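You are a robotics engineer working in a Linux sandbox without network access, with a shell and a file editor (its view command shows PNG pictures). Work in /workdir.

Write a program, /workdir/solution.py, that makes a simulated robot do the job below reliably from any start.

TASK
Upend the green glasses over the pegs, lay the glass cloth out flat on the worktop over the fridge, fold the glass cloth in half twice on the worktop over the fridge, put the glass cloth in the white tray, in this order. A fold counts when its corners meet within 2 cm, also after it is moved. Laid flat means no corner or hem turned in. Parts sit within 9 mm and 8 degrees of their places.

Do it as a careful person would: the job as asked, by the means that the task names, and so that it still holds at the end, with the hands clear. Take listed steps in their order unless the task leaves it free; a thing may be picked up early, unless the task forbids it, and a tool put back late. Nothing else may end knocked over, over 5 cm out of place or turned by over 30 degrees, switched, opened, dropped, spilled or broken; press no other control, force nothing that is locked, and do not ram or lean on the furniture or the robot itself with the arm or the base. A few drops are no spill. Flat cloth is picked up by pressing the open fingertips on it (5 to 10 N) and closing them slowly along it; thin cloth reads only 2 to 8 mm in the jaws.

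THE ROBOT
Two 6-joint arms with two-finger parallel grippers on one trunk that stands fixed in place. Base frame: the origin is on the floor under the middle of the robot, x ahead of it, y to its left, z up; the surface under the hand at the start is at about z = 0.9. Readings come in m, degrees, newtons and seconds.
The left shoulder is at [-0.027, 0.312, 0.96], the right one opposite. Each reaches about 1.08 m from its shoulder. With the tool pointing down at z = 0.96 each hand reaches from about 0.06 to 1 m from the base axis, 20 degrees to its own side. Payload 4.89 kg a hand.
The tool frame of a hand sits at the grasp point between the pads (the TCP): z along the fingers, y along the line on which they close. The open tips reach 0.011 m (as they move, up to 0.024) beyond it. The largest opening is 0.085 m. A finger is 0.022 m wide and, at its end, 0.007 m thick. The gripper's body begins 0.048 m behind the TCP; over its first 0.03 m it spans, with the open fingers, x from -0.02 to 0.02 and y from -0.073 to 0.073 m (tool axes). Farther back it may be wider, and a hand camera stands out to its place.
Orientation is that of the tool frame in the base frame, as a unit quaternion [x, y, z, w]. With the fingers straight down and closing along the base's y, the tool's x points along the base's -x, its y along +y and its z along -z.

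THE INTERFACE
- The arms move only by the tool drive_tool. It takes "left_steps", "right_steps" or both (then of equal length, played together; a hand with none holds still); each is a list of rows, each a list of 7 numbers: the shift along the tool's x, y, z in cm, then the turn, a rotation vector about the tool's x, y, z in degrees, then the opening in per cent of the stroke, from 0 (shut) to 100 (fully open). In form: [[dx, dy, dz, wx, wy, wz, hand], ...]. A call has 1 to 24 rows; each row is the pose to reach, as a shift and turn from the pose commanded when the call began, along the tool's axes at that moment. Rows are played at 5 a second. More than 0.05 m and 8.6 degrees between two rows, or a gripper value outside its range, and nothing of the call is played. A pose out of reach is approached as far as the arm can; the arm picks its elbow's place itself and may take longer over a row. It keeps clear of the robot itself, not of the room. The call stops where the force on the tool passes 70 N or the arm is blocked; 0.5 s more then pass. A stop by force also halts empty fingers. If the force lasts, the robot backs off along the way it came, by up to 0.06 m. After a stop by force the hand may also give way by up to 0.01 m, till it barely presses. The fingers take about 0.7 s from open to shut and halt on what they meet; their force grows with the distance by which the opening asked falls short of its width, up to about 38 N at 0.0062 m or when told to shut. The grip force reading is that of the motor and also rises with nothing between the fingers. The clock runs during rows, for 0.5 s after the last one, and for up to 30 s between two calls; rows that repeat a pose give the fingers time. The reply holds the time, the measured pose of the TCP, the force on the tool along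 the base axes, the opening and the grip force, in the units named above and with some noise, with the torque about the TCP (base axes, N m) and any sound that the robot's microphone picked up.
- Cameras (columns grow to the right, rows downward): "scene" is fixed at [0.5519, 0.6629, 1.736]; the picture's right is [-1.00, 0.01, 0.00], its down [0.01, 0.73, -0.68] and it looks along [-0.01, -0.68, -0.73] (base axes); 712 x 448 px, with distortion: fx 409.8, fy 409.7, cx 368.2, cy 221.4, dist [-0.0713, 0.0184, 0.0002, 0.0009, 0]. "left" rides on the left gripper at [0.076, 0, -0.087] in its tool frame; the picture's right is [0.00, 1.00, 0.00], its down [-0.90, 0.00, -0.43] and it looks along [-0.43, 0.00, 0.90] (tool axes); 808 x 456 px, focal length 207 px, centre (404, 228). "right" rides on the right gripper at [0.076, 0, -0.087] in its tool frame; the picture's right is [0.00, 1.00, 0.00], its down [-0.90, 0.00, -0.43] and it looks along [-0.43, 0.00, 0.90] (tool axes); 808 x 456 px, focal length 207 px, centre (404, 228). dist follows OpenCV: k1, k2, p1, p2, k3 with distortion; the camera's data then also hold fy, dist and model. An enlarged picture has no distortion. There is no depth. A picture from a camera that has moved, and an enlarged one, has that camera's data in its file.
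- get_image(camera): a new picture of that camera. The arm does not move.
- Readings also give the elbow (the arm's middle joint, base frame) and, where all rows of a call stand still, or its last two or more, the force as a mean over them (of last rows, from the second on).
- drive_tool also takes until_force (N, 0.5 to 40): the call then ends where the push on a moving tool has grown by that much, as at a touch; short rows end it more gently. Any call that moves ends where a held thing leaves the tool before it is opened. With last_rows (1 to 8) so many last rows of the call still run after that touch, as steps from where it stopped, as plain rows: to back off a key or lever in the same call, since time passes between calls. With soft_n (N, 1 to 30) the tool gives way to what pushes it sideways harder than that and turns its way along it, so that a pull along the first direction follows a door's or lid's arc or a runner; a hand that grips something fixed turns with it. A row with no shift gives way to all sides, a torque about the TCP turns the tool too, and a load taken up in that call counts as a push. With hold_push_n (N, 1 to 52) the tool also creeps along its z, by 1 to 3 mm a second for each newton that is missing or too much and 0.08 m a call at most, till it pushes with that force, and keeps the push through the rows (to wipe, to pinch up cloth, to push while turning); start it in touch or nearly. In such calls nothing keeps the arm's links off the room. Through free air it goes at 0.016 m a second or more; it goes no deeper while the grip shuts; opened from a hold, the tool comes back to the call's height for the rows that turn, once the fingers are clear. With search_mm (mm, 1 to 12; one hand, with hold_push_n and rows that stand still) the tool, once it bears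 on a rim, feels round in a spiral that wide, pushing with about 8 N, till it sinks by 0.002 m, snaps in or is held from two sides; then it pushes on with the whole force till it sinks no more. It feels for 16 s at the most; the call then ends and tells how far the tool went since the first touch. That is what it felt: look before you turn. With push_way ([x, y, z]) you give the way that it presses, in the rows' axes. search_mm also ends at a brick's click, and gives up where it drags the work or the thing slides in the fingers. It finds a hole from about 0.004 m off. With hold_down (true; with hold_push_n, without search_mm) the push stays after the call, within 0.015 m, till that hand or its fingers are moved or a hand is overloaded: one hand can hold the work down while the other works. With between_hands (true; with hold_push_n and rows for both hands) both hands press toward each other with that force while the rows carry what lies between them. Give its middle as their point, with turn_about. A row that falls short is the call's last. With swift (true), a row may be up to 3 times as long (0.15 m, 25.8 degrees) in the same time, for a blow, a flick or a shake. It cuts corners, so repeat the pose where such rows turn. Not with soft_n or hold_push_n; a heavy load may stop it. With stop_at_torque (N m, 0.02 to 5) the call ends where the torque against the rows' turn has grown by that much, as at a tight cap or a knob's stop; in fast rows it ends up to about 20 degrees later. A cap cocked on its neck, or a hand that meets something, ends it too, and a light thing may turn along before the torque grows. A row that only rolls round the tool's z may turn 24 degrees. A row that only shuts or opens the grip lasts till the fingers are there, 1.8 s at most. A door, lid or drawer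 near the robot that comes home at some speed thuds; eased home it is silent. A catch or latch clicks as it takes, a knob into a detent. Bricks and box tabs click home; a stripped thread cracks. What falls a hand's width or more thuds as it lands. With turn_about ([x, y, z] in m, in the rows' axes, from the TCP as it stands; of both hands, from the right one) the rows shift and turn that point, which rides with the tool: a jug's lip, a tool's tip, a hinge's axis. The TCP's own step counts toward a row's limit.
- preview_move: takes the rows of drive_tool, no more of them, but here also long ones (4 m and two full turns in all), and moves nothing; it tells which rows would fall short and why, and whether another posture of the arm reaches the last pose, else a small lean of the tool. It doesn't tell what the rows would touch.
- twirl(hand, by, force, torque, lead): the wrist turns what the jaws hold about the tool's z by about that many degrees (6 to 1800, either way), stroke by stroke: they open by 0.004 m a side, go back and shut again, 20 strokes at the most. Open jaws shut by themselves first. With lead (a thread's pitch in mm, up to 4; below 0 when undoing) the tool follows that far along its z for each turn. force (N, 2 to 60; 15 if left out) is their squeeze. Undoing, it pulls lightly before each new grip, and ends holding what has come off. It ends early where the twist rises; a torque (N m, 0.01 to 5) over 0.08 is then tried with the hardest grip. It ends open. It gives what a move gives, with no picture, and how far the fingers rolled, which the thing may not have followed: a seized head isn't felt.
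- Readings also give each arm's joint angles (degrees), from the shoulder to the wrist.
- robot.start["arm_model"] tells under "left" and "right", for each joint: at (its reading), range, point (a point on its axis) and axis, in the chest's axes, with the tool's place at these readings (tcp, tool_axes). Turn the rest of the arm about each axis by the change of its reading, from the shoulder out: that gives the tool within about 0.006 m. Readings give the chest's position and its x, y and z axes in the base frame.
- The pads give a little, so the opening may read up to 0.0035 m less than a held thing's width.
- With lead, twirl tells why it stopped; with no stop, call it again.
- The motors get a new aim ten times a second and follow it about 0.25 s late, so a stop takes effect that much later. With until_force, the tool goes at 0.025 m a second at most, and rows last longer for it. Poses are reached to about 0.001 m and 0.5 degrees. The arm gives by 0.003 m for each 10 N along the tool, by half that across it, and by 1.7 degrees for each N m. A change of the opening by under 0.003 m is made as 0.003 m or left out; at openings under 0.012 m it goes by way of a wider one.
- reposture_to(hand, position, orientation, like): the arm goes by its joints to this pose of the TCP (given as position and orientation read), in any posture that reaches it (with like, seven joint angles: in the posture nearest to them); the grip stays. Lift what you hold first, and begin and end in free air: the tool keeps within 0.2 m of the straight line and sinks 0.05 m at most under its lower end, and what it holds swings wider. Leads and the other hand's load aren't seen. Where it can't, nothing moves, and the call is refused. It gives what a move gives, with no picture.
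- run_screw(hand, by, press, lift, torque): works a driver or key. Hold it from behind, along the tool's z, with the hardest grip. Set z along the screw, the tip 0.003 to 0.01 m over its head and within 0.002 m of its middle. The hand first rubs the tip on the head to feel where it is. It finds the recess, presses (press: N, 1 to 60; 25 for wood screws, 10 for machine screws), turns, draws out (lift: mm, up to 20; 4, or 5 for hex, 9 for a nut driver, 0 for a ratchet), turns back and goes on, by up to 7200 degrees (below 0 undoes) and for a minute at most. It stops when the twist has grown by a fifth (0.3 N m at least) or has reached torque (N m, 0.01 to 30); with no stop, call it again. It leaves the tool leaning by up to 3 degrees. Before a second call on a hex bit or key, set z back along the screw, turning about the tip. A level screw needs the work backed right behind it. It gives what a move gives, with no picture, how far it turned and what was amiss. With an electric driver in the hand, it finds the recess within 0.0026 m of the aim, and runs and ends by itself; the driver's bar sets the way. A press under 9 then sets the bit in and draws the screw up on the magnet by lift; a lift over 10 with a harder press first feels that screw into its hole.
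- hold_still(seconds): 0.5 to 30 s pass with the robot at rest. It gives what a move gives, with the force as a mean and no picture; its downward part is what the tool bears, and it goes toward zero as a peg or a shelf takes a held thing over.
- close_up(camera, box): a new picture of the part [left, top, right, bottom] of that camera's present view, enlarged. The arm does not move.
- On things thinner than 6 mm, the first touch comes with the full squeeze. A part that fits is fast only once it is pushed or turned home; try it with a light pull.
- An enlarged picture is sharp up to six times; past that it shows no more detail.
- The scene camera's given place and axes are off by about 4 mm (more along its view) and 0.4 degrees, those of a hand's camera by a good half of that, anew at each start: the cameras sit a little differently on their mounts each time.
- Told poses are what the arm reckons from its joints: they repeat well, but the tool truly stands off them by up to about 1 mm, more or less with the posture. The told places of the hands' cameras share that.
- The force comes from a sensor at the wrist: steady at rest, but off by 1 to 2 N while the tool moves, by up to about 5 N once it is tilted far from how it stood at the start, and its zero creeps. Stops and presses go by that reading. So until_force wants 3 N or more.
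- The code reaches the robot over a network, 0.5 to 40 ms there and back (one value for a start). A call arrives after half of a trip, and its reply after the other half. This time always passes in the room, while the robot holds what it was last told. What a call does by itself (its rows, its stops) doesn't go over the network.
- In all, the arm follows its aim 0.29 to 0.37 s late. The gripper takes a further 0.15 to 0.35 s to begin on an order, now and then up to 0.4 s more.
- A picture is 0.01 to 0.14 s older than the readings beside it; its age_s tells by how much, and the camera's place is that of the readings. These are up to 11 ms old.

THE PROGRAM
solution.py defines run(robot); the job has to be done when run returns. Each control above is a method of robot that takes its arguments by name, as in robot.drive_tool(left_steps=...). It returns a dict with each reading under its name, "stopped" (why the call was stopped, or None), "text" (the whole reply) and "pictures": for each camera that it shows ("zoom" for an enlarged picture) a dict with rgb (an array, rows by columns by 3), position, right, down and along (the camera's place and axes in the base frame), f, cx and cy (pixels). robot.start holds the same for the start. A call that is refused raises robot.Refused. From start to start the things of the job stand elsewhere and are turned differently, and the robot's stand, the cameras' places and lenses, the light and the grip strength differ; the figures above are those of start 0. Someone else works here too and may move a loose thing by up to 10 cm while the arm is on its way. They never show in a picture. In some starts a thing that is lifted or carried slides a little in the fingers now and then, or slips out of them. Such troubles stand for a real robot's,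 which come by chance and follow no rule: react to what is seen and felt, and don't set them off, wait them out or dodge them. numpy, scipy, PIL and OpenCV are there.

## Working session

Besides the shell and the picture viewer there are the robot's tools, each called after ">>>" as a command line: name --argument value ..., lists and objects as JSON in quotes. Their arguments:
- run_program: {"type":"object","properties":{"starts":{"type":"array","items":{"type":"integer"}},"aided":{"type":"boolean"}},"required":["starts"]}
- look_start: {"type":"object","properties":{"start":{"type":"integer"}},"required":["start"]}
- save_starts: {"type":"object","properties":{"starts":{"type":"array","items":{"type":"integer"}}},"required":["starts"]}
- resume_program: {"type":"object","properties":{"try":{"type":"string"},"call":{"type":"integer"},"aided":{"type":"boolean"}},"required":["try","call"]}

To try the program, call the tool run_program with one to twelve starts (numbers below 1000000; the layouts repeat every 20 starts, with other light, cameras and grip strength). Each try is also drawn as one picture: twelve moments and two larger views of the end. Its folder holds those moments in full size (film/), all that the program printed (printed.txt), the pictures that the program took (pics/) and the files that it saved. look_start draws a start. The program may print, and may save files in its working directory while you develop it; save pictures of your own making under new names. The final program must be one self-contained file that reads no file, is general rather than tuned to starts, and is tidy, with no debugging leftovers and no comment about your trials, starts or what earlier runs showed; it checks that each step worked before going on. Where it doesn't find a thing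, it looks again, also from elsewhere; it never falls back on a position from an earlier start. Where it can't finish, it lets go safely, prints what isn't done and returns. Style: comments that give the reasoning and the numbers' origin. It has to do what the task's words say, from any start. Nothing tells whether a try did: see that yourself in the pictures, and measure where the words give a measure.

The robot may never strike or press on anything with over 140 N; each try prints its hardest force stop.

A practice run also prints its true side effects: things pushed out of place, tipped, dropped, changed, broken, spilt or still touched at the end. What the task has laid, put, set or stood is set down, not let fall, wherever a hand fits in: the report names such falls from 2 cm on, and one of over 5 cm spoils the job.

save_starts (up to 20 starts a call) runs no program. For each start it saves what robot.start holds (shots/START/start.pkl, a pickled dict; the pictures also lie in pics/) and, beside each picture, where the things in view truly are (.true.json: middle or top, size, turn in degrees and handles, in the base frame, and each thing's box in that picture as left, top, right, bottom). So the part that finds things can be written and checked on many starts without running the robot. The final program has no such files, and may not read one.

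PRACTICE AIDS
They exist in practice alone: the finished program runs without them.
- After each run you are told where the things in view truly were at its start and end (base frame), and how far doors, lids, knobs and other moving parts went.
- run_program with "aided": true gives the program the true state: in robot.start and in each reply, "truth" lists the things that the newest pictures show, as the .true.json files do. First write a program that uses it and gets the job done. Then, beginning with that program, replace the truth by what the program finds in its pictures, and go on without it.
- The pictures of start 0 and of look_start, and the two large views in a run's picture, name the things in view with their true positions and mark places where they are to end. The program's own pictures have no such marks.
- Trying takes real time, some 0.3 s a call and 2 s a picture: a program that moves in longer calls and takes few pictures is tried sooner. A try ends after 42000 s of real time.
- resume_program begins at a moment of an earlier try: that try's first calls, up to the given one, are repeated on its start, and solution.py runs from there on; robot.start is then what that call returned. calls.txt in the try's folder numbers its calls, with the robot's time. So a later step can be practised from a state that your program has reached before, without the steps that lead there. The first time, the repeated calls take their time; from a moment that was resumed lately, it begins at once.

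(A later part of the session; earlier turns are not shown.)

>>> resume_program --try "runs/009_start0" --call 174 --aided true

```text
start 0: the program ran to its end; ended at 389 s after 34 calls; force stops 0; side effects: none; picture: runs/013_start0/film.png
truly, at the start (base frame, m): peg board middle [0.861, -0.254, 0.947], turned -72.0 degrees; green juice glass middle [0.638, -0.128, 0.97], turned -93.0 degrees; green juice glass middle [0.671, -0.285, 0.97], turned -112.0 degrees; green juice glass middle [0.689, -0.37, 0.97], turned -83.0 degrees; green juice glass middle [0.68, -0.442, 0.97], turned -90.0 degrees; green juice glass middle [0.675, -0.522, 0.97], turned -99.0 degrees; glass cloth middle [0.473, -0.271, 0.916], its own corners [[0.364, -0.347, 0.901], [0.594, -0.361, 0.903], [0.588, -0.199, 0.901], [0.357, -0.215, 0.901]], 28% lying open; worktop over the fridge top [0.57, 0.06, 0.9], turned -90.0 degrees; cloth tray top [0.454, -0.483, 0.904], turned -1.0 degrees; white tray middle [0.454, -0.483, 0.915], turned -1.0 degrees
truly, at the end (base frame, m): peg board middle [0.86, -0.254, 0.947], turned -72.0 degrees; green juice glass middle [0.817, -0.118, 0.986], turned -147.0 degrees; green juice glass middle [0.838, -0.186, 0.986], turned -127.0 degrees; green juice glass middle [0.904, -0.384, 0.986], turned -27.0 degrees; green juice glass middle [0.883, -0.32, 0.986], turned 140.0 degrees; green juice glass middle [0.862, -0.252, 0.986], turned 161.0 degrees; glass cloth middle [0.669, 0.094, 0.903], its own corners [[0.754, 0.321, 0.912], [0.762, -0.108, 0.904], [0.732, -0.121, 0.903], [0.72, 0.306, 0.901]], 54% lying open; worktop over the fridge top [0.57, 0.06, 0.9], turned -90.0 degrees; cloth tray top [0.454,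 -0.483, 0.904], turned -1.0 degrees; small wine glass middle [0.62, 0.495, 0.976], turned -90.0 degrees; teaspoon middle [0.65, 0.415, 0.907], turned -4.0 degrees; dimpled highball glass middle [0.625, 0.61, 0.968], turned -70.0 degrees; kitchen scale tare button middle [0.864, 0.205, 0.919], slid to -0.0 (shut 0.0, open 0.002); coaster middle [0.765, 0.53, 0.903], turned -82.0 degrees; kettle switch middle [0.834, 0.492, 0.938], turned to 0.0 degrees (shut 0.0, open 14.0); fridge wall switch middle [1.084, 0.0, 1.125], turned to -0.0 degrees (shut 0.0, open 14.0)
truly, parts that move: kitchen scale tare button slides from 0 (shut) to 2 (open) mm: -0 at the start, -0 to -0 on the way, -0 at the end; fridge wall switch turns from 0 (shut) to 14 (open) degrees: -0 at the start, -0 to -0 on the way, -0 at the end; kettle switch turns from 0 (shut) to 14 (open) degrees: 0 at the start, 0 to 0 on the way, 0 at the end
   T 0.926 0.95 [0.356, 0.294, 0.901] [0.381, -0.122, 0.901] [0.683, -0.103, 0.905] [0.624, 0.33, 0.901]
339 pinch  L [0.616 0.316 0.925] w=3.5 F=[-0.2 -4.5  8.1] R [ 0.671 -0.091  0.926] w=2.7 F=[-1.7  6.1  5.9]
343 up  L [0.499 0.281 1.266] w=2.7 F=[-0.3  0.8 -1. ] R [ 0.499 -0.102  1.267] w=1.6 F=[ 0.2  0.2 -0.1]
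345 stretch stopped in row 7 (left hand): the force on the tool changed  L [0.499 0.294 1.266] w=2.7 F=[ 0.3 -0.8 -0.5] R [ 0.5   -0.114  1.267] w=1.6 F=[-0.1  1.5  0. ]
346 rest  L [0.499 0.294 1.266] w=2.7 F=[ 0.3 -0.6 -0.6] R [ 0.5   -0.114  1.267] w=1.6 F=[-0.2  1.4  0. ]
   T 1.255 0.13 [0.476, 0.325, 0.965] [0.506, -0.097, 0.948] [0.495, -0.117, 1.253] [0.499, 0.293, 1.243]
354 lay  L [0.702 0.291 0.932] w=2.7 F=[-0.3  0.5 -0.6] R [ 0.698 -0.112  0.93 ] w=1.6 F=[-0.3  0.3  0.1]
   T 0.921 0.97 [0.415, 0.318, 0.901] [0.42, -0.112, 0.901] [0.694, -0.115, 0.917] [0.702, 0.291, 0.909]
   T 0.922 0.99 [0.415, 0.318, 0.901] [0.42, -0.112, 0.901] [0.716, -0.112, 0.922] [0.714, 0.303, 0.901]
   T 0.91 0.99 [0.415, 0.318, 0.901] [0.42, -0.112, 0.901] [0.725, -0.12, 0.907] [0.723, 0.305, 0.901]
374 pinch  L [0.426 0.306 0.925] w=2.7 F=[ 1.4 -5.1  5.9] R [ 0.431 -0.101  0.926] w=2.3 F=[-0.3  5.9  7. ]
   T 0.915 0.97 [0.428, 0.308, 0.901] [0.429, -0.098, 0.904] [0.715, -0.125, 0.907] [0.707, 0.3, 0.901]
44.12465308156965 -45.418147822730646
381 fold  L [0.712 0.298 0.927] w=1.6 F=[-0.1  0.4  2.4] R [ 0.714 -0.111  0.929] w=0.8 F=[0.  0.8 3.5]
   T 0.919 0.47 [0.709, 0.301, 0.903] [0.712, -0.113, 0.903] [0.725, -0.123, 0.901] [0.711, 0.296, 0.9]
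   T 0.92 0.48 [0.695, 0.308, 0.912] [0.701, -0.104, 0.903] [0.714, -0.115, 0.901] [0.704, 0.29, 0.9]
   T 0.918 0.54 [0.754, 0.321, 0.912] [0.762, -0.108, 0.904] [0.732, -0.121, 0.903] [0.72, 0.306, 0.901]
```

```bash
cd /workdir && ls && ls runs runs/013_start0 runs/013_start0/pics && cat mk.sh tools.py mont.py
```

```text
__pycache__
exp
mk.sh
mont.py
pics
runs
shots
solution.py
src
start0
t_c.py
t_hand.py
t_plan.py
tools.py
v
runs:
002_start14
003_start0
004_start0
005_start0
006_start0
007_start0
008_start0
009_start0
010_start0
011_start0
012_start0
013_start0

runs/013_start0:
calls.txt
film
film.png
pics
printed.txt
solution.py

runs/013_start0/pics:
212_scene.json
212_scene.png
213_scene.json
213_scene.png
214_right.json
214_right.png
223_right.json
223_right.png
226_zoom.json
226_zoom.png
228_zoom.json
228_zoom.png
233_zoom.json
233_zoom.png
237_right.json
237_right.png
241_zoom.json
241_zoom.png
242_zoom.json
242_zoom.png
244_zoom.json
244_zoom.png
245_zoom.json
245_zoom.png
249_zoom.json
249_zoom.png
#!/bin/bash
# mk.sh [experiment]: joins the parts (and an experiment's run) into solution.py
cd /workdir; cat src/*.py $@ > solution.py; python3 -m py_compile solution.py
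import json,glob,pickle,sys,cv2,numpy as np
ns={}
for f in sorted(glob.glob('/workdir/src/*.py')): exec(compile(open(f).read(),f,'exec'),ns)
globals().update({k:v for k,v in ns.items() if not k.startswith('__')})
def load(f):
    f=f.replace('.png','').replace('.json','')
    d=json.load(open(f+'.json')); d['rgb']=cv2.imread(f+'.png')[:,:,::-1]
    return Picture(d)
def draw(im,pic,pts,col=(0,255,255),k=1,closed=True):
    px=(pic.pixels(pts)+0.5)*k-0.5
    cv2.polylines(im,[np.round(px*16).astype(np.int32)],closed,col,1,cv2.LINE_AA,4)
def ring(c,r,n=40):
    a=np.linspace(0,2*np.pi,n,endpoint=False); return np.array(c)+r*np.c_[np.cos(a),np.sin(a),0*a]
def big(pic,k=2):
    return cv2.resize(pic.rgb[:,:,::-1],None,fx=k,fy=k,interpolation=cv2.INTER_CUBIC)
def truth(s):
    T={}
    for c in ['scene','right','left']:
        for t in json.load(open(f'/workdir/shots/{s%20}/pics/000_{c}.true.json'))['things']:
            T[t['name']+str(t.get('centre',''))]=t
    T=list(T.values())
    return dict(glasses=np.array([t['centre'] for t in T if 'juice' in t['name']]),board=[t for t in T if t['name']=='peg board'][0],tray=[t for t in T if t['name']=='white tray'][0])
def plan(pic,x0,x1,y0,y1,k=2000,z=0.901):
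    """rectified top view: image right=+y, down=+x"""
    yy,xx=np.meshgrid(np.arange(y0,y1,1/k),np.arange(x0,x1,1/k))
    m=pic.pixels(np.stack([xx,yy,0*xx+z],-1)).astype(np.float32)
    return cv2.remap(pic.rgb[:,:,::-1],m[...,0],m[...,1],cv2.INTER_CUBIC)
def pics(run,kind=''):
    return [f for f in sorted(glob.glob(f'/workdir/runs/{run:03d}_*/pics/*{kind}*.png'),key=lambda f:int(f.split('/')[-1].split('_')[0]))]
import sys,cv2,numpy as np
# mont.py out cols scale files...
out,cols,scale=sys.argv[1],int(sys.argv[2]),float(sys.argv[3])
ims=[]
for f in sys.argv[4:]:
    im=cv2.imread(f)
    im=cv2.resize(im,None,fx=scale,fy=scale,interpolation=cv2.INTER_AREA if scale<1 else cv2.INTER_CUBIC)
    cv2.putText(im,f.split('/')[-1][:-4],(4,14),0,0.45,(0,255,255),1); ims.append(im)
h=max(i.shape[0] for i in ims); w=max(i.shape[1] for i in ims)
ims=[cv2.copyMakeBorder(i,0,h-i.shape[0],0,w-i.shape[1],0) for i in ims]
while len(ims)%cols: ims.append(ims[0]*0)
cv2.imwrite(out,np.vstack([np.hstack(ims[i:i+cols]) for i in range(0,len(ims),cols)]))
```

```bash
cd /workdir && cat src/a_core.py src/b_room.py
```

```text
import functools
import math

import cv2
import numpy as np
from scipy import ndimage, optimize
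from scipy.spatial.transform import Rotation

SIDES = ("left", "right")
X, Y, Z = np.eye(3)
STROKE = 0.085


class Trouble(Exception):
    """A step that did not work and cannot be put right."""


def unit(v):
    v = np.asarray(v, float)
    return v / (np.linalg.norm(v) + 1e-12)


def norm(v):
    return float(np.linalg.norm(v))


def at(xy, z):
    return np.array([xy[0], xy[1], z], float)


def heading(degrees):
    return np.array([math.cos(math.radians(degrees)), math.sin(math.radians(degrees)), 0.0])


def bearing(v):
    return math.degrees(math.atan2(v[1], v[0]))


def spin(axis, degrees):
    return Rotation.from_rotvec(unit(axis) * math.radians(degrees)).as_matrix()


def down(yaw=0.0, lean=0.0):
    """Tool axes with the fingers down, their tips leaning by `lean` toward the heading `yaw`.

    The jaws close level and across that heading; the camera is on the side away from it.
    """
    return spin(Z, yaw) @ spin(Y, -lean) @ np.diag([-1.0, 1.0, -1.0])


def turned(R, v):
    return np.einsum("...ij,...j->...i", R, v)


class Pose:
    """A place p and axes R (columns x, y, z), or a stack of them."""

    def __init__(self, p, R):
        self.p, self.R = np.array(p, float), np.array(R, float)

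    def __matmul__(self, other):
        return Pose(self.p + turned(self.R, other.p), self.R @ other.R)

    def __getitem__(self, index):
        return Pose(self.p[index], self.R[index])

    def inverse(self):
        return Pose(-self.R.T @ self.p, self.R.T)

    def shifted(self, by):
        return Pose(self.p + by, self.R)

    def back(self, by):
        return Pose(self.p - by * self.R[..., 2], self.R)

    def turn_to(self, other):
        return Rotation.from_matrix(np.swapaxes(self.R, -1, -2) @ other.R).as_rotvec()

    def toward(self, other, share):
        turn = Rotation.from_rotvec(self.turn_to(other) * share).as_matrix()
        return Pose(self.p + share * (other.p - self.p), self.R @ turn)


def stack(poses):
    return Pose([pose.p for pose in poses], [pose.R for pose in poses])


def tip(opening):
    """How far the fingertips reach beyond the TCP: they swing on 57 mm links, 11 mm open, 24 mm shut."""
    return math.sqrt(0.057 ** 2 - (opening / 2 - 0.0055) ** 2) - 0.0324


def hand_balls(opening):
    """Balls (x, y, z, radius; tool axes) that cover a hand, after its outline in the other hand's camera."""
    end, half = tip(opening), opening / 2
    balls = [(0, 0, z, 0.042) for z in (-0.125, -0.16, -0.2, -0.24, -0.27)]          # body and wrist
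    balls += [(0.083, 0, -0.1, 0.022), (0.055, 0, -0.113, 0.012)]                     # camera on its stalk
    for s in (-1, 1):
        balls += [(x, s * (half + 0.0065), end - z, 0.0075) for x in (-0.0045, 0.0045)
                  for z in (0.006, 0.016, 0.026, 0.036)]                              # finger
        balls += [(x, s * (half + 0.003), end - 0.046, 0.01) for x in (-0.01, 0.01)]  # inner link
        knuckle, root = np.array([0, s * (half + 0.02), end - 0.05]), np.array([0, s * 0.06, end - 0.093])
        balls += [(*(knuckle + t * (root - knuckle)), 0.014) for t in (0, 0.33, 0.67, 1)]
        balls += [(0, s * 0.015, -0.068, 0.024), (0, s * 0.02, -0.09, 0.025)]         # palm
        balls += [(-0.043, s * 0.006, -0.097, 0.019)]                                 # box at the back
    return np.array(balls)


class Arm:
    """Kinematics of one arm, from the model that the robot tells; all of it works on stacks."""

    def __init__(self, model, chest):
        self.used = [i for i, axis in enumerate(model["axis"]) if norm(axis) > 0.5]
        self.zero = np.radians(model["at"])[self.used]
        self.limits = np.radians(model["range"])[self.used]
        self.axes = np.array([unit(chest.R @ model["axis"][i]) for i in self.used])
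        self.points = np.array([chest.p + chest.R @ model["point"][i] for i in self.used])
        tool_axes = Rotation.from_matrix(np.array(model["tool_axes"]).T).as_matrix()
        self.tool = chest @ Pose(model["tcp"], tool_axes)

    def forward(self, q):
        """The tool's pose, and each joint's point and axis, at the joint angles q (n by 6)."""
        link = Pose(np.zeros((len(q), 3)), np.tile(np.eye(3), (len(q), 1, 1)))
        points, axes = [], []
        for point, axis, angle in zip(self.points, self.axes, (q - self.zero).T):
            points.append(link.p + link.R @ point)
            axes.append(link.R @ axis)
            R = link.R @ Rotation.from_rotvec(angle[:, None] * axis).as_matrix()
            link = Pose(points[-1] - R @ point, R)
        return link @ self.tool, np.stack(points, 1), np.stack(axes, 1)

    def solve(self, pose, q):
        """Joint angles for the poses, by Newton's method from the nearby angles q, and which are sound.

        Sound means reached, 8 degrees inside the joints' ranges, and 15 degrees off the straight
        elbow and the straight wrist, where the arm would have to whip round.
        """
        for _ in range(12):
            tool, points, axes = self.forward(q)
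            error = np.c_[pose.p - tool.p, turned(tool.R, tool.turn_to(pose))]
            reached = np.abs(error).max(1) < 5e-4
            if reached.all():
                break
            Jt = np.concatenate([np.cross(axes, tool.p[:, None] - points), axes], 2)
            step = turned(Jt, np.linalg.solve(np.swapaxes(Jt, 1, 2) @ Jt + 1e-5 * np.eye(6), error[..., None])[..., 0])
            q = q + step * np.minimum(1.0, 0.4 / (np.abs(step).max(1, keepdims=True) + 1e-9))
        inside = np.minimum(q - self.limits[:, 0], self.limits[:, 1] - q).min(1) > math.radians(8)
        bent = (q[:, 2] > math.radians(15)) & (np.abs(np.sin(q[:, 4])) > math.sin(math.radians(15)))
        return q, reached & inside & bent

    def balls(self, q, opening):
        """Middles (n by m by 3) and radii of balls that cover the hand, the wrist and the forearm."""
        tool, points, _ = self.forward(q)
        hand = hand_balls(opening)
        elbow, wrist, side_wrist = points[:, 2], points[:, 3], points[:, 4]
        arm = [elbow + t * (wrist - elbow) for t in (0, 0.33, 0.67, 1)] + [(wrist + side_wrist) / 2, side_wrist]
        middles = tool.p[:, None] + np.einsum("nij,mj->nmi", tool.R, hand[:, :3])
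        return np.concatenate([middles, np.stack(arm, 1)], 1), np.r_[hand[:, 3], 0.075, 0.05, 0.05, 0.06, 0.055, 0.06]

    def trace(self, legs, q, opening, steps=6):
        """Follow straight legs from the angles q: whether each way is sound, its end angles and its balls."""
        count = len(legs[-1].p)
        q = np.tile(q, (count, 1)) if q.ndim == 1 else q
        here, sound, swept = self.forward(q)[0], np.ones(count, bool), []
        for goal in legs:
            for share in np.arange(1, steps + 1) / steps:
                q, good = self.solve(here.toward(goal, share), q)
                sound &= good
                swept.append(self.balls(q, opening))
            here = goal
        return sound, q, (np.concatenate([m for m, _ in swept], 1), np.concatenate([r for _, r in swept]))


class Picture:
    """A picture with its camera: from the room to pixels and back."""

    def __init__(self, data):
        self.rgb = np.ascontiguousarray(data["rgb"])
        self.p = np.array(data["position"], float)
        self.R = np.array([unit(data[k]) for k in ("right", "down", "along")]).T
        self.K = np.array([[data["f"], 0, data["cx"]], [0, data.get("fy", data["f"]), data["cy"]], [0, 0, 1.0]])
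        self.dist = np.array(data.get("dist", np.zeros(5)), float)

    def pixels(self, points):
        c = (np.asarray(points, float) - self.p) @ self.R
        depth = np.maximum(c[..., 2], 1e-3)
        x, y = c[..., 0] / depth, c[..., 1] / depth
        if self.dist.any():
            k1, k2, p1, p2, k3 = self.dist[:5]
            r2 = np.minimum(x * x + y * y, 2.0)
            k = 1 + r2 * (k1 + r2 * (k2 + r2 * k3))
            x, y = x * k + 2 * p1 * x * y + p2 * (r2 + 2 * x * x), y * k + p1 * (r2 + 2 * y * y) + 2 * p2 * x * y
        return np.stack([x * self.K[0, 0] + self.K[0, 2], y * self.K[1, 1] + self.K[1, 2]], -1)

    def rays(self, pixels):
        flat = cv2.undistortPoints(np.asarray(pixels, float).reshape(-1, 1, 2), self.K, self.dist).reshape(-1, 2)
        return np.c_[flat, np.ones(len(flat))] @ self.R.T

    def on_level(self, pixels, z):
        rays = self.rays(pixels)
        return self.p + rays * ((z - self.p[2]) / rays[:, 2:])


class Body:
    """The robot's controls in terms of poses in the base frame."""

    def __init__(self, robot):
        self.robot = robot
        self.last = robot.start
        chest = Pose(robot.start["chest position"], np.array(robot.start["chest axes"]).T)
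        self.arms = {s: Arm(robot.start["arm_model"][s], chest) for s in SIDES}
        self.aim = {s: self.pose(s) for s in SIDES}
        self.opening = {s: min(STROKE, self.width(s)) for s in SIDES}

    def pose(self, side):
        return Pose(self.last[side + "_position"], Rotation.from_quat(self.last[side + "_orientation"]).as_matrix())

    def joints(self, side):
        return np.radians(self.last[side + "_joint angles"])[self.arms[side].used]

    def width(self, side):
        return self.last[side + "_width"]

    def force(self, side):
        return np.array(self.last[side + "_contact_force"])

    def note(self, reply):
        self.last = {**self.last, **reply}
        return reply

    def play(self, tracks, **options):
        """Play rows of (pose, opening) for one or both hands; tells why it stopped, or None."""
        count = max(len(t) for t in tracks.values())
        for first in range(0, count, 24):
            rows, ends = {}, {}
            for side, track in tracks.items():
                origin = self.aim[side]
                part = [track[min(i, len(track) - 1)] for i in range(first, min(first + 24, count))]
                rows[side + "_steps"] = [
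                    [*map(float, 100 * origin.R.T @ (pose.p - origin.p)), *map(float, np.degrees(origin.turn_to(pose))),
                     float(np.clip(100 * opening / STROKE, 0, 100))] for pose, opening in part]
                ends[side] = part[-1]
            reply = self.note(self.robot.drive_tool(**rows, **options))
            stopped = reply["stopped"]
            for side, (pose, opening) in ends.items():
                now = self.pose(side)
                # A loaded arm gives by a few millimetres; more than this means that it fell short.
                short = norm(now.p - pose.p) > 0.012 or norm(now.turn_to(pose)) > math.radians(4)
                if short and not options:
                    stopped = stopped or "the %s hand fell short" % side
                self.opening[side] = opening
                self.aim[side] = now if stopped or options else pose
            if stopped:
                return stopped
        return None

    def tracks(self, ways, step=0.04, turn=7.5, settle=1):
        """Rows along straight legs through the given poses, the hands keeping pace leg by leg."""
        tracks = {s: [] for s in ways}
        here = {s: self.aim[s] for s in ways}
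        for leg in range(max(len(w) for w in ways.values())):
            goal = {s: w[min(leg, len(w) - 1)] for s, w in ways.items()}
            n = max(max(norm(goal[s].p - here[s].p) / step, math.degrees(norm(here[s].turn_to(goal[s]))) / turn)
                    for s in ways)
            n = max(1, math.ceil(n))
            for s in ways:
                tracks[s] += [(here[s].toward(goal[s], (i + 1) / n), self.opening[s]) for i in range(n)]
            here = goal
        return {s: t + t[-1:] * settle for s, t in tracks.items()}

    def move(self, step=0.04, turn=7.5, **ways):
        ways = {s: w if isinstance(w, list) else [w] for s, w in ways.items()}
        return self.play(self.tracks(ways, step, turn))

    def jaws(self, rows=3, **openings):
        return self.play({s: [(self.aim[s], w)] * rows for s, w in openings.items()})

    def look(self, camera, box=None):
        if box is None:
            return Picture(self.note(self.robot.get_image(camera=camera))["pictures"][camera])
        return Picture(self.note(self.robot.close_up(camera=camera, box=[int(v) for v in box]))["pictures"]["zoom"])

# The fixed kitchen, measured in the hand cameras' pictures.
TABLE = 0.9
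FRONT_EDGE, BACK_WALL, SIDE_WALL = 0.30, 1.08, -0.60

# The things' sizes, measured the same way.
GLASS_RADIUS, GLASS_HEIGHT = 0.024, 0.14
BOARD_LENGTH, BOARD_WIDTH, BOARD_TOP = 0.36, 0.08, TABLE + 0.016
PEG_PITCH, PEG_FOOT, PEG_HEAD, PEG_TOP = 0.07, 0.016, 0.007, TABLE + 0.095
PEG_STEPS = PEG_PITCH * np.arange(-2, 3)

# 17 mm below a glass's end the pads lie on it in full and the links above them still clear it.
GRIP_DEPTH = 0.017
# At this height a held glass clears the glasses on the pegs by 2 cm.
CARRY = BOARD_TOP + 2 * GLASS_HEIGHT - GRIP_DEPTH + 0.02
HUB = np.array([0.55, -0.15, CARRY])
TAKE_OPENING, LEAVE_OPENING = 0.074, 0.06


def wall_gap(balls):
    """For each way, the least gap between its balls and the two walls."""
    middles, radii = balls
    return (np.minimum(middles[..., 1] - SIDE_WALL, BACK_WALL - middles[..., 0]) - radii).min(-1)


def post_gap(balls, xy, top, radius=GLASS_RADIUS):
    """For each way, the least gap between its balls and an upright cylinder on the worktop."""
    middles, radii = balls
    aside = np.maximum(np.linalg.norm(middles[..., :2] - xy[:2], axis=-1) - radius, 0)
    return (np.hypot(aside, np.maximum(middles[..., 2] - top, 0)) - radii).min(-1)


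class Approaches:
    """All the ways in which the right hand can come down on the top end of an upright glass."""

    def __init__(self, arm, hub_joints, xy, top, opening, leans=(0, 15, 25, 35, 43, 50)):
        self.angles = np.array([(yaw, lean) for lean in leans for yaw in range(-150, 151, 10)], float)
        hubs = stack([Pose(HUB, down(0, lean)) for _, lean in self.angles])
        over = stack([Pose(at(xy, CARRY), down(*angles)) for angles in self.angles])
        on = over.shifted((top - GRIP_DEPTH - CARRY) * Z)
        sound, q, swept = arm.trace([hubs, over, on], hub_joints, opening, steps=3)
        self.balls = arm.balls(q, opening)
        self.room = np.where(sound, wall_gap(swept), -1.0)
        self.gaps = {}

    def best(self, posts):
        """(merit, gap, yaw, lean) of the best way among the posts (x, y, top)."""
        for post in posts:
            if post not in self.gaps:
                self.gaps[post] = post_gap(self.balls, np.array(post), post[2])
        gap = np.min([self.room] + [self.gaps[post] for post in posts], axis=0)
        # A gap of 3 cm is ample; among ample ways the least twisted one wins.
        merit = -np.exp(-np.clip(gap, -0.1, 0.03) / 0.008) - np.abs(self.angles) @ [2e-4, 4e-4]
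        i = int(np.argmax(merit))
        return merit[i], gap[i], *self.angles[i]


def plan_order(takes, puts, standing, pegs, others):
    """Which glass to take next and which peg to put it on, so that all later steps keep room too.

    takes and puts hold the Approaches for the posts in standing and pegs; others are there throughout.
    """
    @functools.cache
    def search(glasses, free):
        if not glasses or not free:
            return 0.0, None
        filled = [pegs[j] for j in range(len(pegs)) if j not in free] + others
        options = []
        for i in glasses:
            posts = [standing[k] for k in glasses - {i}] + filled
            take = takes[i].best(posts)[0]
            options += [(take + puts[j].best(posts)[0] + search(glasses - {i}, free - {j})[0], (i, j)) for j in free]
        return max(options)

    return search(frozenset(range(len(standing))), frozenset(range(len(pegs))))[1]
```

```bash
cd /workdir && cat exp/pre.py exp/e3.py exp/e2.py
```

```text
import pickle, time, os
np.set_printoptions(precision=3, suppress=True, linewidth=200)
def resumed(robot):
    if 'arm_model' not in robot.start:
        s=pickle.load(open('/workdir/shots/0/start.pkl','rb'))
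        r=robot.hold_still(seconds=0.5)
        robot.start={**s,**r}
    return Body(robot)
def log(b,n,st=None):
    print(f"{b.last['time']:.1f} {n} {(st or '')[:50]}",*[f"{s[0].upper()} p={b.pose(s).p} w={b.width(s)} F={b.force(s)} g={b.last[s+'_gripper_force']}" for s in SIDES])
def cloth_truth(b):
    T=b.last.get('truth',[]); T=T['things'] if isinstance(T,dict) else T
    for t in T:
        if t['name']=='glass cloth':
            print('   truth',{k:v for k,v in t.items() if k not in('name','box','corners')}); return np.array(t['own_corners'])
def pinch(b,side,xy,R,w=0.04,push=7,n=10,z=TABLE):
    b.opening[side]=w
    top=Pose(at(xy,z)-R[:,2]*tip(w)+0.012*Z,R)
    log(b,'above',b.move(**{side:[top.shifted(0.06*Z),top]}))
    log(b,'touch',b.play(b.tracks({side:[top.shifted(-0.022*Z)]},0.002),until_force=4))
    a=b.aim[side]
    rows=[(a,w)]*2+[(a.back(tip(w*(1-i/n))-tip(w)),w*(1-i/n)) for i in range(1,n+1)]
    log(b,'pinch',b.play({side:rows+rows[-1:]*2},hold_push_n=push))
def pinch2(b,G,w=0.036,push=7,z=TABLE,show=False):
    """G: side -> (xy,R)"""
    tops={}
    for s,(xy,R) in G.items():
        b.opening[s]=w
        tops[s]=Pose(at(xy,z)-R[:,2]*tip(w)+0.004*Z,R)
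    log(b,'above',b.move(**{s:[t.shifted(0.08*Z),t.shifted(0.02*Z),t] for s,t in tops.items()}))
    ws=[w]*3+list(np.arange(w-0.004,0.012,-0.004))+[0,0]
    log(b,'pinch',b.play({s:[(t.back(tip(v)-tip(w)),v) for v in ws] for s,t in tops.items()},hold_push_n=push))
def survey(b,c=(0.53,0.09)):
    b.opening['left']=b.opening['right']=0.06
    b.move(left=Pose([0.45,0.38,1.2],down(0,0)),right=Pose([c[0]+0.04,c[1]-0.02,1.14],down(0,-12)))
    b.look('right',[152,0,656,284]); return cloth_truth(b)
def lift(b,h=0.08,step=0.02):
    return b.move(step=step,**{s:b.aim[s].shifted(h*Z) for s in SIDES})
def pair(mid,d,half,Rl,Rr):
    return dict(left=Pose(np.array(mid)+d*half,Rl),right=Pose(np.array(mid)-d*half,Rr))
def along(b,mids,half,Rl,Rr,step=0.025,d=Y):
    P=[pair(m,d,half,Rl,Rr) for m in mids]
    return b.move(step=step,**{s:[p[s] for p in P] for s in SIDES})
def stretch(b,mid,half,Rl,Rr,d=Y,most=0.25):
    along(b,[mid],half,Rl,Rr,d=d)
    P=pair(mid,d,most,Rl,Rr)
    log(b,'stretch',b.play(b.tracks({s:[P[s]] for s in SIDES},0.003),until_force=3))
    b.note(robot_.hold_still(seconds=0.5)); log(b,'rest')
    return norm(b.pose('left').p-b.pose('right').p)/2
def survey(b,c=(0.53,0.09)):
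    b.opening['left']=b.opening['right']=0.085
    b.move(left=Pose([0.45,0.38,1.2],down(0,0)),right=Pose([c[0]+0.15,c[1]-0.02,1.17],down(0,-15)))
    b.look('right',[182,10,626,260]); return cloth_truth(b)
def peek(b,p,size=0.07,cam='scene'):
    P=Picture(b.scene); c=P.pixels(p); k=size*P.K[0,0]/norm(P.p-p); k=max(k,38)
    b.look('scene',[c[0]-k*1.6,c[1]-k,c[0]+k*1.6,c[1]+k])
def setup(robot):
    global robot_; robot_=robot
    b=resumed(robot); b.scene=robot.get_image(camera='scene')['pictures']['scene']; b.note(robot.get_image(camera='right')); return b
def survey(b,c=(0.53,0.09)):
    b.opening['left']=b.opening['right']=0.085
    b.move(left=Pose([0.45,0.4,1.2],down(0,0)),right=Pose([c[0]+0.12,c[1]-0.02,1.17],down(0,-15)))
    b.look('right',[172,0,636,262]); return cloth_truth(b)
def log(b,n,st=None):
    print(f"{b.last['time']:.0f} {n} {(st or '')[:60]}",*[f"{s[0].upper()} {b.pose(s).p} w={b.width(s)*1000:.1f} F={b.force(s)}" for s in SIDES])
def cloth_truth(b):
    T=b.last.get('truth',[]); T=T['things'] if isinstance(T,dict) else T
    for t in T:
        if t['name']=='glass cloth':
            print('   T',t['top_z'],t['lies_open'],*t['own_corners']); return np.array(t['own_corners'])
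def spot(C,i,j,k,a,c):
    u,v=unit(at(C[j]-C[i],0)),unit(at(C[k]-C[i],0)); return C[i]+a*u+c*v,u,v
def tips(p,R,w=0.0):
    """pose whose lowest fingertip edge is at p"""
    s=R[2,0]
    low=-np.sign(s)*min(1,abs(s)/0.1)*0.011*R[:,0]
    return Pose(np.array(p)-R[:,2]*tip(w)-low,R)
def pinch2(b,G,w=0.036,push=7,z=TABLE):
    for s in G: b.opening[s]=w
    tops={s:tips(at(xy,z+0.004),R,w) for s,(xy,R) in G.items()}
    st=b.move(**{s:[t.shifted(0.08*Z),t.shifted(0.02*Z),t] for s,t in tops.items()})
    if st: log(b,'above',st)
    ws=[w]*3+list(np.arange(w-0.004,0.0119,-0.004))+[0,0]
    log(b,'pinch',b.play({s:[(t.back(tip(v)-tip(w)),v) for v in ws] for s,t in tops.items()},hold_push_n=push))
def survey(b,c=(0.53,0.09)):
    b.opening['left']=b.opening['right']=0.085
    b.move(left=Pose([0.45,0.4,1.2],down(0,0)),right=Pose([c[0]+0.14,c[1]-0.02,1.2],down(0,-15)))
    b.look('right',[172,0,636,262]); return cloth_truth(b)
def diag(C,i,j,k,s=0.014):
    u,v=unit(at(C[j]-C[i],0)),unit(at(C[k]-C[i],0)); d=unit(u+v); return C[i]+s*d,d
def yaw_near(d,near):
    """yaw with jaws closing along d, nearest to near"""
    y=bearing(d)+90; return near+(y-near+90)%180-90
def arc(a,c,y0,y1,h=0.115,z=0.908,l0=0,l1=0):
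    return [tips(at(a+(c-a)*(1-math.cos(t))/2,z+h*math.sin(t)),down(y0+(y1-y0)*(1-math.cos(t))/2,l0+(l1-l0)*t/np.pi)) for t in np.linspace(0,np.pi,9)[1:]]
def crop(b,s): b.look(s,[284,180,524,315])
def run(robot):
    b=setup(robot); C=cloth_truth(b)
    b.move(right=Pose([0.65,-0.1,1.1],down()),left=Pose([0.62,0.3,1.1],down()))
    pl,dl=diag(C,3,2,0); pr,dr=diag(C,2,3,1)
    pinch2(b,dict(left=(pl,down(yaw_near(dl,0))),right=(pr,down(yaw_near(dr,0)))),w=0.044)
    Rl,Rr=down(-45),down(45)
    log(b,'up',along(b,[(0.6,0.1,1.05),(0.5,0.09,1.27)],0.19,Rl,Rr,step=0.03))
    half=stretch(b,(0.5,0.09,1.27),0.19,Rl,Rr)-0.003
    b.look('right'); cloth_truth(b)
    log(b,'lay',along(b,[(0.34,0.09,1.27),(0.63,0.09,0.98),(0.70,0.09,0.931)],half,Rl,Rr))
    crop(b,'right'); cloth_truth(b)
    b.jaws(left=0.03,right=0.03); crop(b,'right'); cloth_truth(b)
    b.move(step=0.01,left=b.aim['left'].shifted([0.025,0.025,-0.003]),right=b.aim['right'].shifted([0.025,-0.025,-0.003])); lift(b)
    C=survey(b)
    pl,dl=diag(C,0,1,3); pr,dr=diag(C,1,0,2); yl,yr=yaw_near(dl,0),yaw_near(dr,0)
    b.move(right=Pose([0.42,-0.1,1.1],down(yr)),left=Pose([0.42,0.3,1.1],down(yl)))
    pinch2(b,dict(left=(pl,down(yl)),right=(pr,down(yr))),w=0.044)
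    b.look('right'); cloth_truth(b)
    tl,el=diag(C,3,2,0); tr,er=diag(C,2,3,1)
    print(yl,yr)
    # left turns so that its outer finger comes to trail; right turns the other way round
    log(b,'fold',b.move(step=0.02,left=arc(pl,tl,yl,yl+90),right=arc(pr,tr,yr,yr+90)))
    crop(b,'right'); crop(b,'left'); cloth_truth(b)
    b.jaws(left=0.03,right=0.03); crop(b,'right'); crop(b,'left'); cloth_truth(b)
    b.move(step=0.01,left=b.aim['left'].shifted([0.025,0.025,-0.002]),right=b.aim['right'].shifted([0.025,-0.025,-0.002])); lift(b)
    C=survey(b)
MEETING = Pose([0.55, -0.02, 1.06], down(-70, 52))
UPWARD = -MEETING.R[:, 0]
ACROSS = np.cross(UPWARD, MEETING.R[:, 2])
MEETING_AXES = np.array([ACROSS, np.cross(UPWARD, ACROSS), UPWARD]).T
def meet(lean, off=0.0):
    return Pose(MEETING.p + UPWARD * (GLASS_HEIGHT / 2 - GRIP_DEPTH + off), MEETING_AXES @ down(0, lean))
def rolled(a): return Pose(MEETING.p, MEETING.R @ spin(Z, -a))
def run(robot):
    b = Body(robot)
    def log(n,st=None):
        print(f"{b.last['time']:.1f} {n} {st} L w={b.width('left')} F={b.force('left')} R w={b.width('right')} F={b.force('right')} err",[np.round((b.pose(s).p-b.aim[s].p)*1000,1).tolist() for s in SIDES])
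        if st and n!='down': print(b.last['text']); raise Trouble(st)
    T=robot.start['truth']; T=T['things'] if isinstance(T,dict) else T
    st=[(*t['centre'][:2],1.04) for t in T if 'juice' in t['name']]
    bd=[t for t in T if t['name']=='peg board'][0]
    pegs=[(*(np.array(bd['centre'])+k*heading(bd['yaw']))[:2],BOARD_TOP+.14) for k in PEG_STEPS]
    b.move(left=Pose([0.45,0.2,1.2],down(-30,20)))
    b.move(left=MEETING.back(0.12))
    for p,R in [((0.62,-0.33,1.24),down(0,0)),((0.70,-0.2,1.22),down(-50,10)),((0.72,-0.3,1.22),down(40,0)),((0.62,-0.1,1.2),down(-45,35))]:
        b.move(right=Pose(p,R)); b.look('right'); b.look('right',[202,40,606,268])
    b.move(right=Pose(HUB,down()))
    arm=b.arms['right']; qh=b.joints('right')
    takes=[Approaches(arm,qh,p,p[2],TAKE_OPENING) for p in st]; puts=[Approaches(arm,qh,p,p[2],LEAVE_OPENING) for p in pegs]
    others=[]
    while st:
        i,j=plan_order(takes,puts,st,pegs,others)
        g=st.pop(i); A=takes.pop(i).best(st+others); pg=pegs.pop(j); B=puts.pop(j).best(st+others); others.append(pg)
        print('glass',g,A,'peg',pg,B)
        b.opening['right']=TAKE_OPENING; b.opening['left']=TAKE_OPENING
        R=down(*A[2:]); over=Pose(at(g,CARRY),R)
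        log('over',b.move(right=[Pose(HUB,down(0,A[3])),over,Pose(at(g,1.09),R)]))
        b.look('right')
        log('down',b.play(b.tracks({'right':[Pose(at(g,1.04-GRIP_DEPTH),R)]},0.01),until_force=6))
        log('shut',b.jaws(right=0.038,rows=4))
        log('up',b.move(right=[over,Pose(HUB,down(0,A[3])),meet(A[3],0.03),meet(A[3])]))
        b.look('left'); b.look('right')
        log('left in',b.move(left=[MEETING.back(0.04),MEETING],step=0.02))
        log('left shut',b.jaws(left=0.038,rows=4))
        log('right open',b.jaws(right=TAKE_OPENING))
        log('right off',b.move(right=[meet(A[3],0.09),meet(B[3],0.09)]))
        log('roll',b.move(left=[rolled(90),rolled(180)],turn=15))
        b.look('left'); b.look('right')
        log('right in',b.move(right=meet(B[3]),step=0.02))
        log('right shut',b.jaws(right=0.038,rows=4))
        log('left open',b.jaws(left=TAKE_OPENING))
        log('left off',b.move(left=rolled(180).back(0.12)))
        log('left off',b.move(left=[rolled(90).back(0.12),MEETING.back(0.12)],turn=15))
        b.look('left'); b.look('right')
        R=down(*B[2:]); over=Pose(at(pg,CARRY),R)
        log('over peg',b.move(right=[meet(B[3],0.03),Pose(HUB,down(0,B[3])),over,Pose(at(pg,PEG_TOP+0.14-GRIP_DEPTH+0.012),R)]))
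        b.look('right')
        log('down',b.play(b.tracks({'right':[Pose(at(pg,BOARD_TOP+0.14-GRIP_DEPTH-0.008),R)]},0.005),until_force=5)); print(b.last['text'][:200], b.pose('right').p)
        log('open',b.jaws(right=LEAVE_OPENING))
        log('up',b.move(right=[over,Pose(HUB,down(0,B[3]))]))
    b.move(right=Pose([0.62,-0.33,1.24],down())); b.look('right'); b.look('right',[202,40,606,268]); b.look('scene')
    b.move(right=Pose(HUB,down()))
```

```bash
cd /workdir && cat runs/013_start0/printed.txt && python3 mont.py v/a.png 2 0.9 runs/013_start0/pics/{233_zoom,249_zoom,241_zoom,242_zoom,244_zoom,245_zoom}.png
```

```text
   T 0.926 0.95 [0.356, 0.294, 0.901] [0.381, -0.122, 0.901] [0.683, -0.103, 0.905] [0.624, 0.33, 0.901]
339 pinch  L [0.616 0.316 0.925] w=3.5 F=[-0.2 -4.5  8.1] R [ 0.671 -0.091  0.926] w=2.7 F=[-1.7  6.1  5.9]
343 up  L [0.499 0.281 1.266] w=2.7 F=[-0.3  0.8 -1. ] R [ 0.499 -0.102  1.267] w=1.6 F=[ 0.2  0.2 -0.1]
345 stretch stopped in row 7 (left hand): the force on the tool changed  L [0.499 0.294 1.266] w=2.7 F=[ 0.3 -0.8 -0.5] R [ 0.5   -0.114  1.267] w=1.6 F=[-0.1  1.5  0. ]
346 rest  L [0.499 0.294 1.266] w=2.7 F=[ 0.3 -0.6 -0.6] R [ 0.5   -0.114  1.267] w=1.6 F=[-0.2  1.4  0. ]
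   T 1.255 0.13 [0.476, 0.325, 0.965] [0.506, -0.097, 0.948] [0.495, -0.117, 1.253] [0.499, 0.293, 1.243]
354 lay  L [0.702 0.291 0.932] w=2.7 F=[-0.3  0.5 -0.6] R [ 0.698 -0.112  0.93 ] w=1.6 F=[-0.3  0.3  0.1]
   T 0.921 0.97 [0.415, 0.318, 0.901] [0.42, -0.112, 0.901] [0.694, -0.115, 0.917] [0.702, 0.291, 0.909]
   T 0.922 0.99 [0.415, 0.318, 0.901] [0.42, -0.112, 0.901] [0.716, -0.112, 0.922] [0.714, 0.303, 0.901]
   T 0.91 0.99 [0.415, 0.318, 0.901] [0.42, -0.112, 0.901] [0.725, -0.12, 0.907] [0.723, 0.305, 0.901]
374 pinch  L [0.426 0.306 0.925] w=2.7 F=[ 1.4 -5.1  5.9] R [ 0.431 -0.101  0.926] w=2.3 F=[-0.3  5.9  7. ]
   T 0.915 0.97 [0.428, 0.308, 0.901] [0.429, -0.098, 0.904] [0.715, -0.125, 0.907] [0.707, 0.3, 0.901]
44.12465308156965 -45.418147822730646
381 fold  L [0.712 0.298 0.927] w=1.6 F=[-0.1  0.4  2.4] R [ 0.714 -0.111  0.929] w=0.8 F=[0.  0.8 3.5]
   T 0.919 0.47 [0.709, 0.301, 0.903] [0.712, -0.113, 0.903] [0.725, -0.123, 0.901] [0.711, 0.296, 0.9]
   T 0.92 0.48 [0.695, 0.308, 0.912] [0.701, -0.104, 0.903] [0.714, -0.115, 0.901] [0.704, 0.29, 0.9]
   T 0.918 0.54 [0.754, 0.321, 0.912] [0.762, -0.108, 0.904] [0.732, -0.121, 0.903] [0.72, 0.306, 0.901]
```

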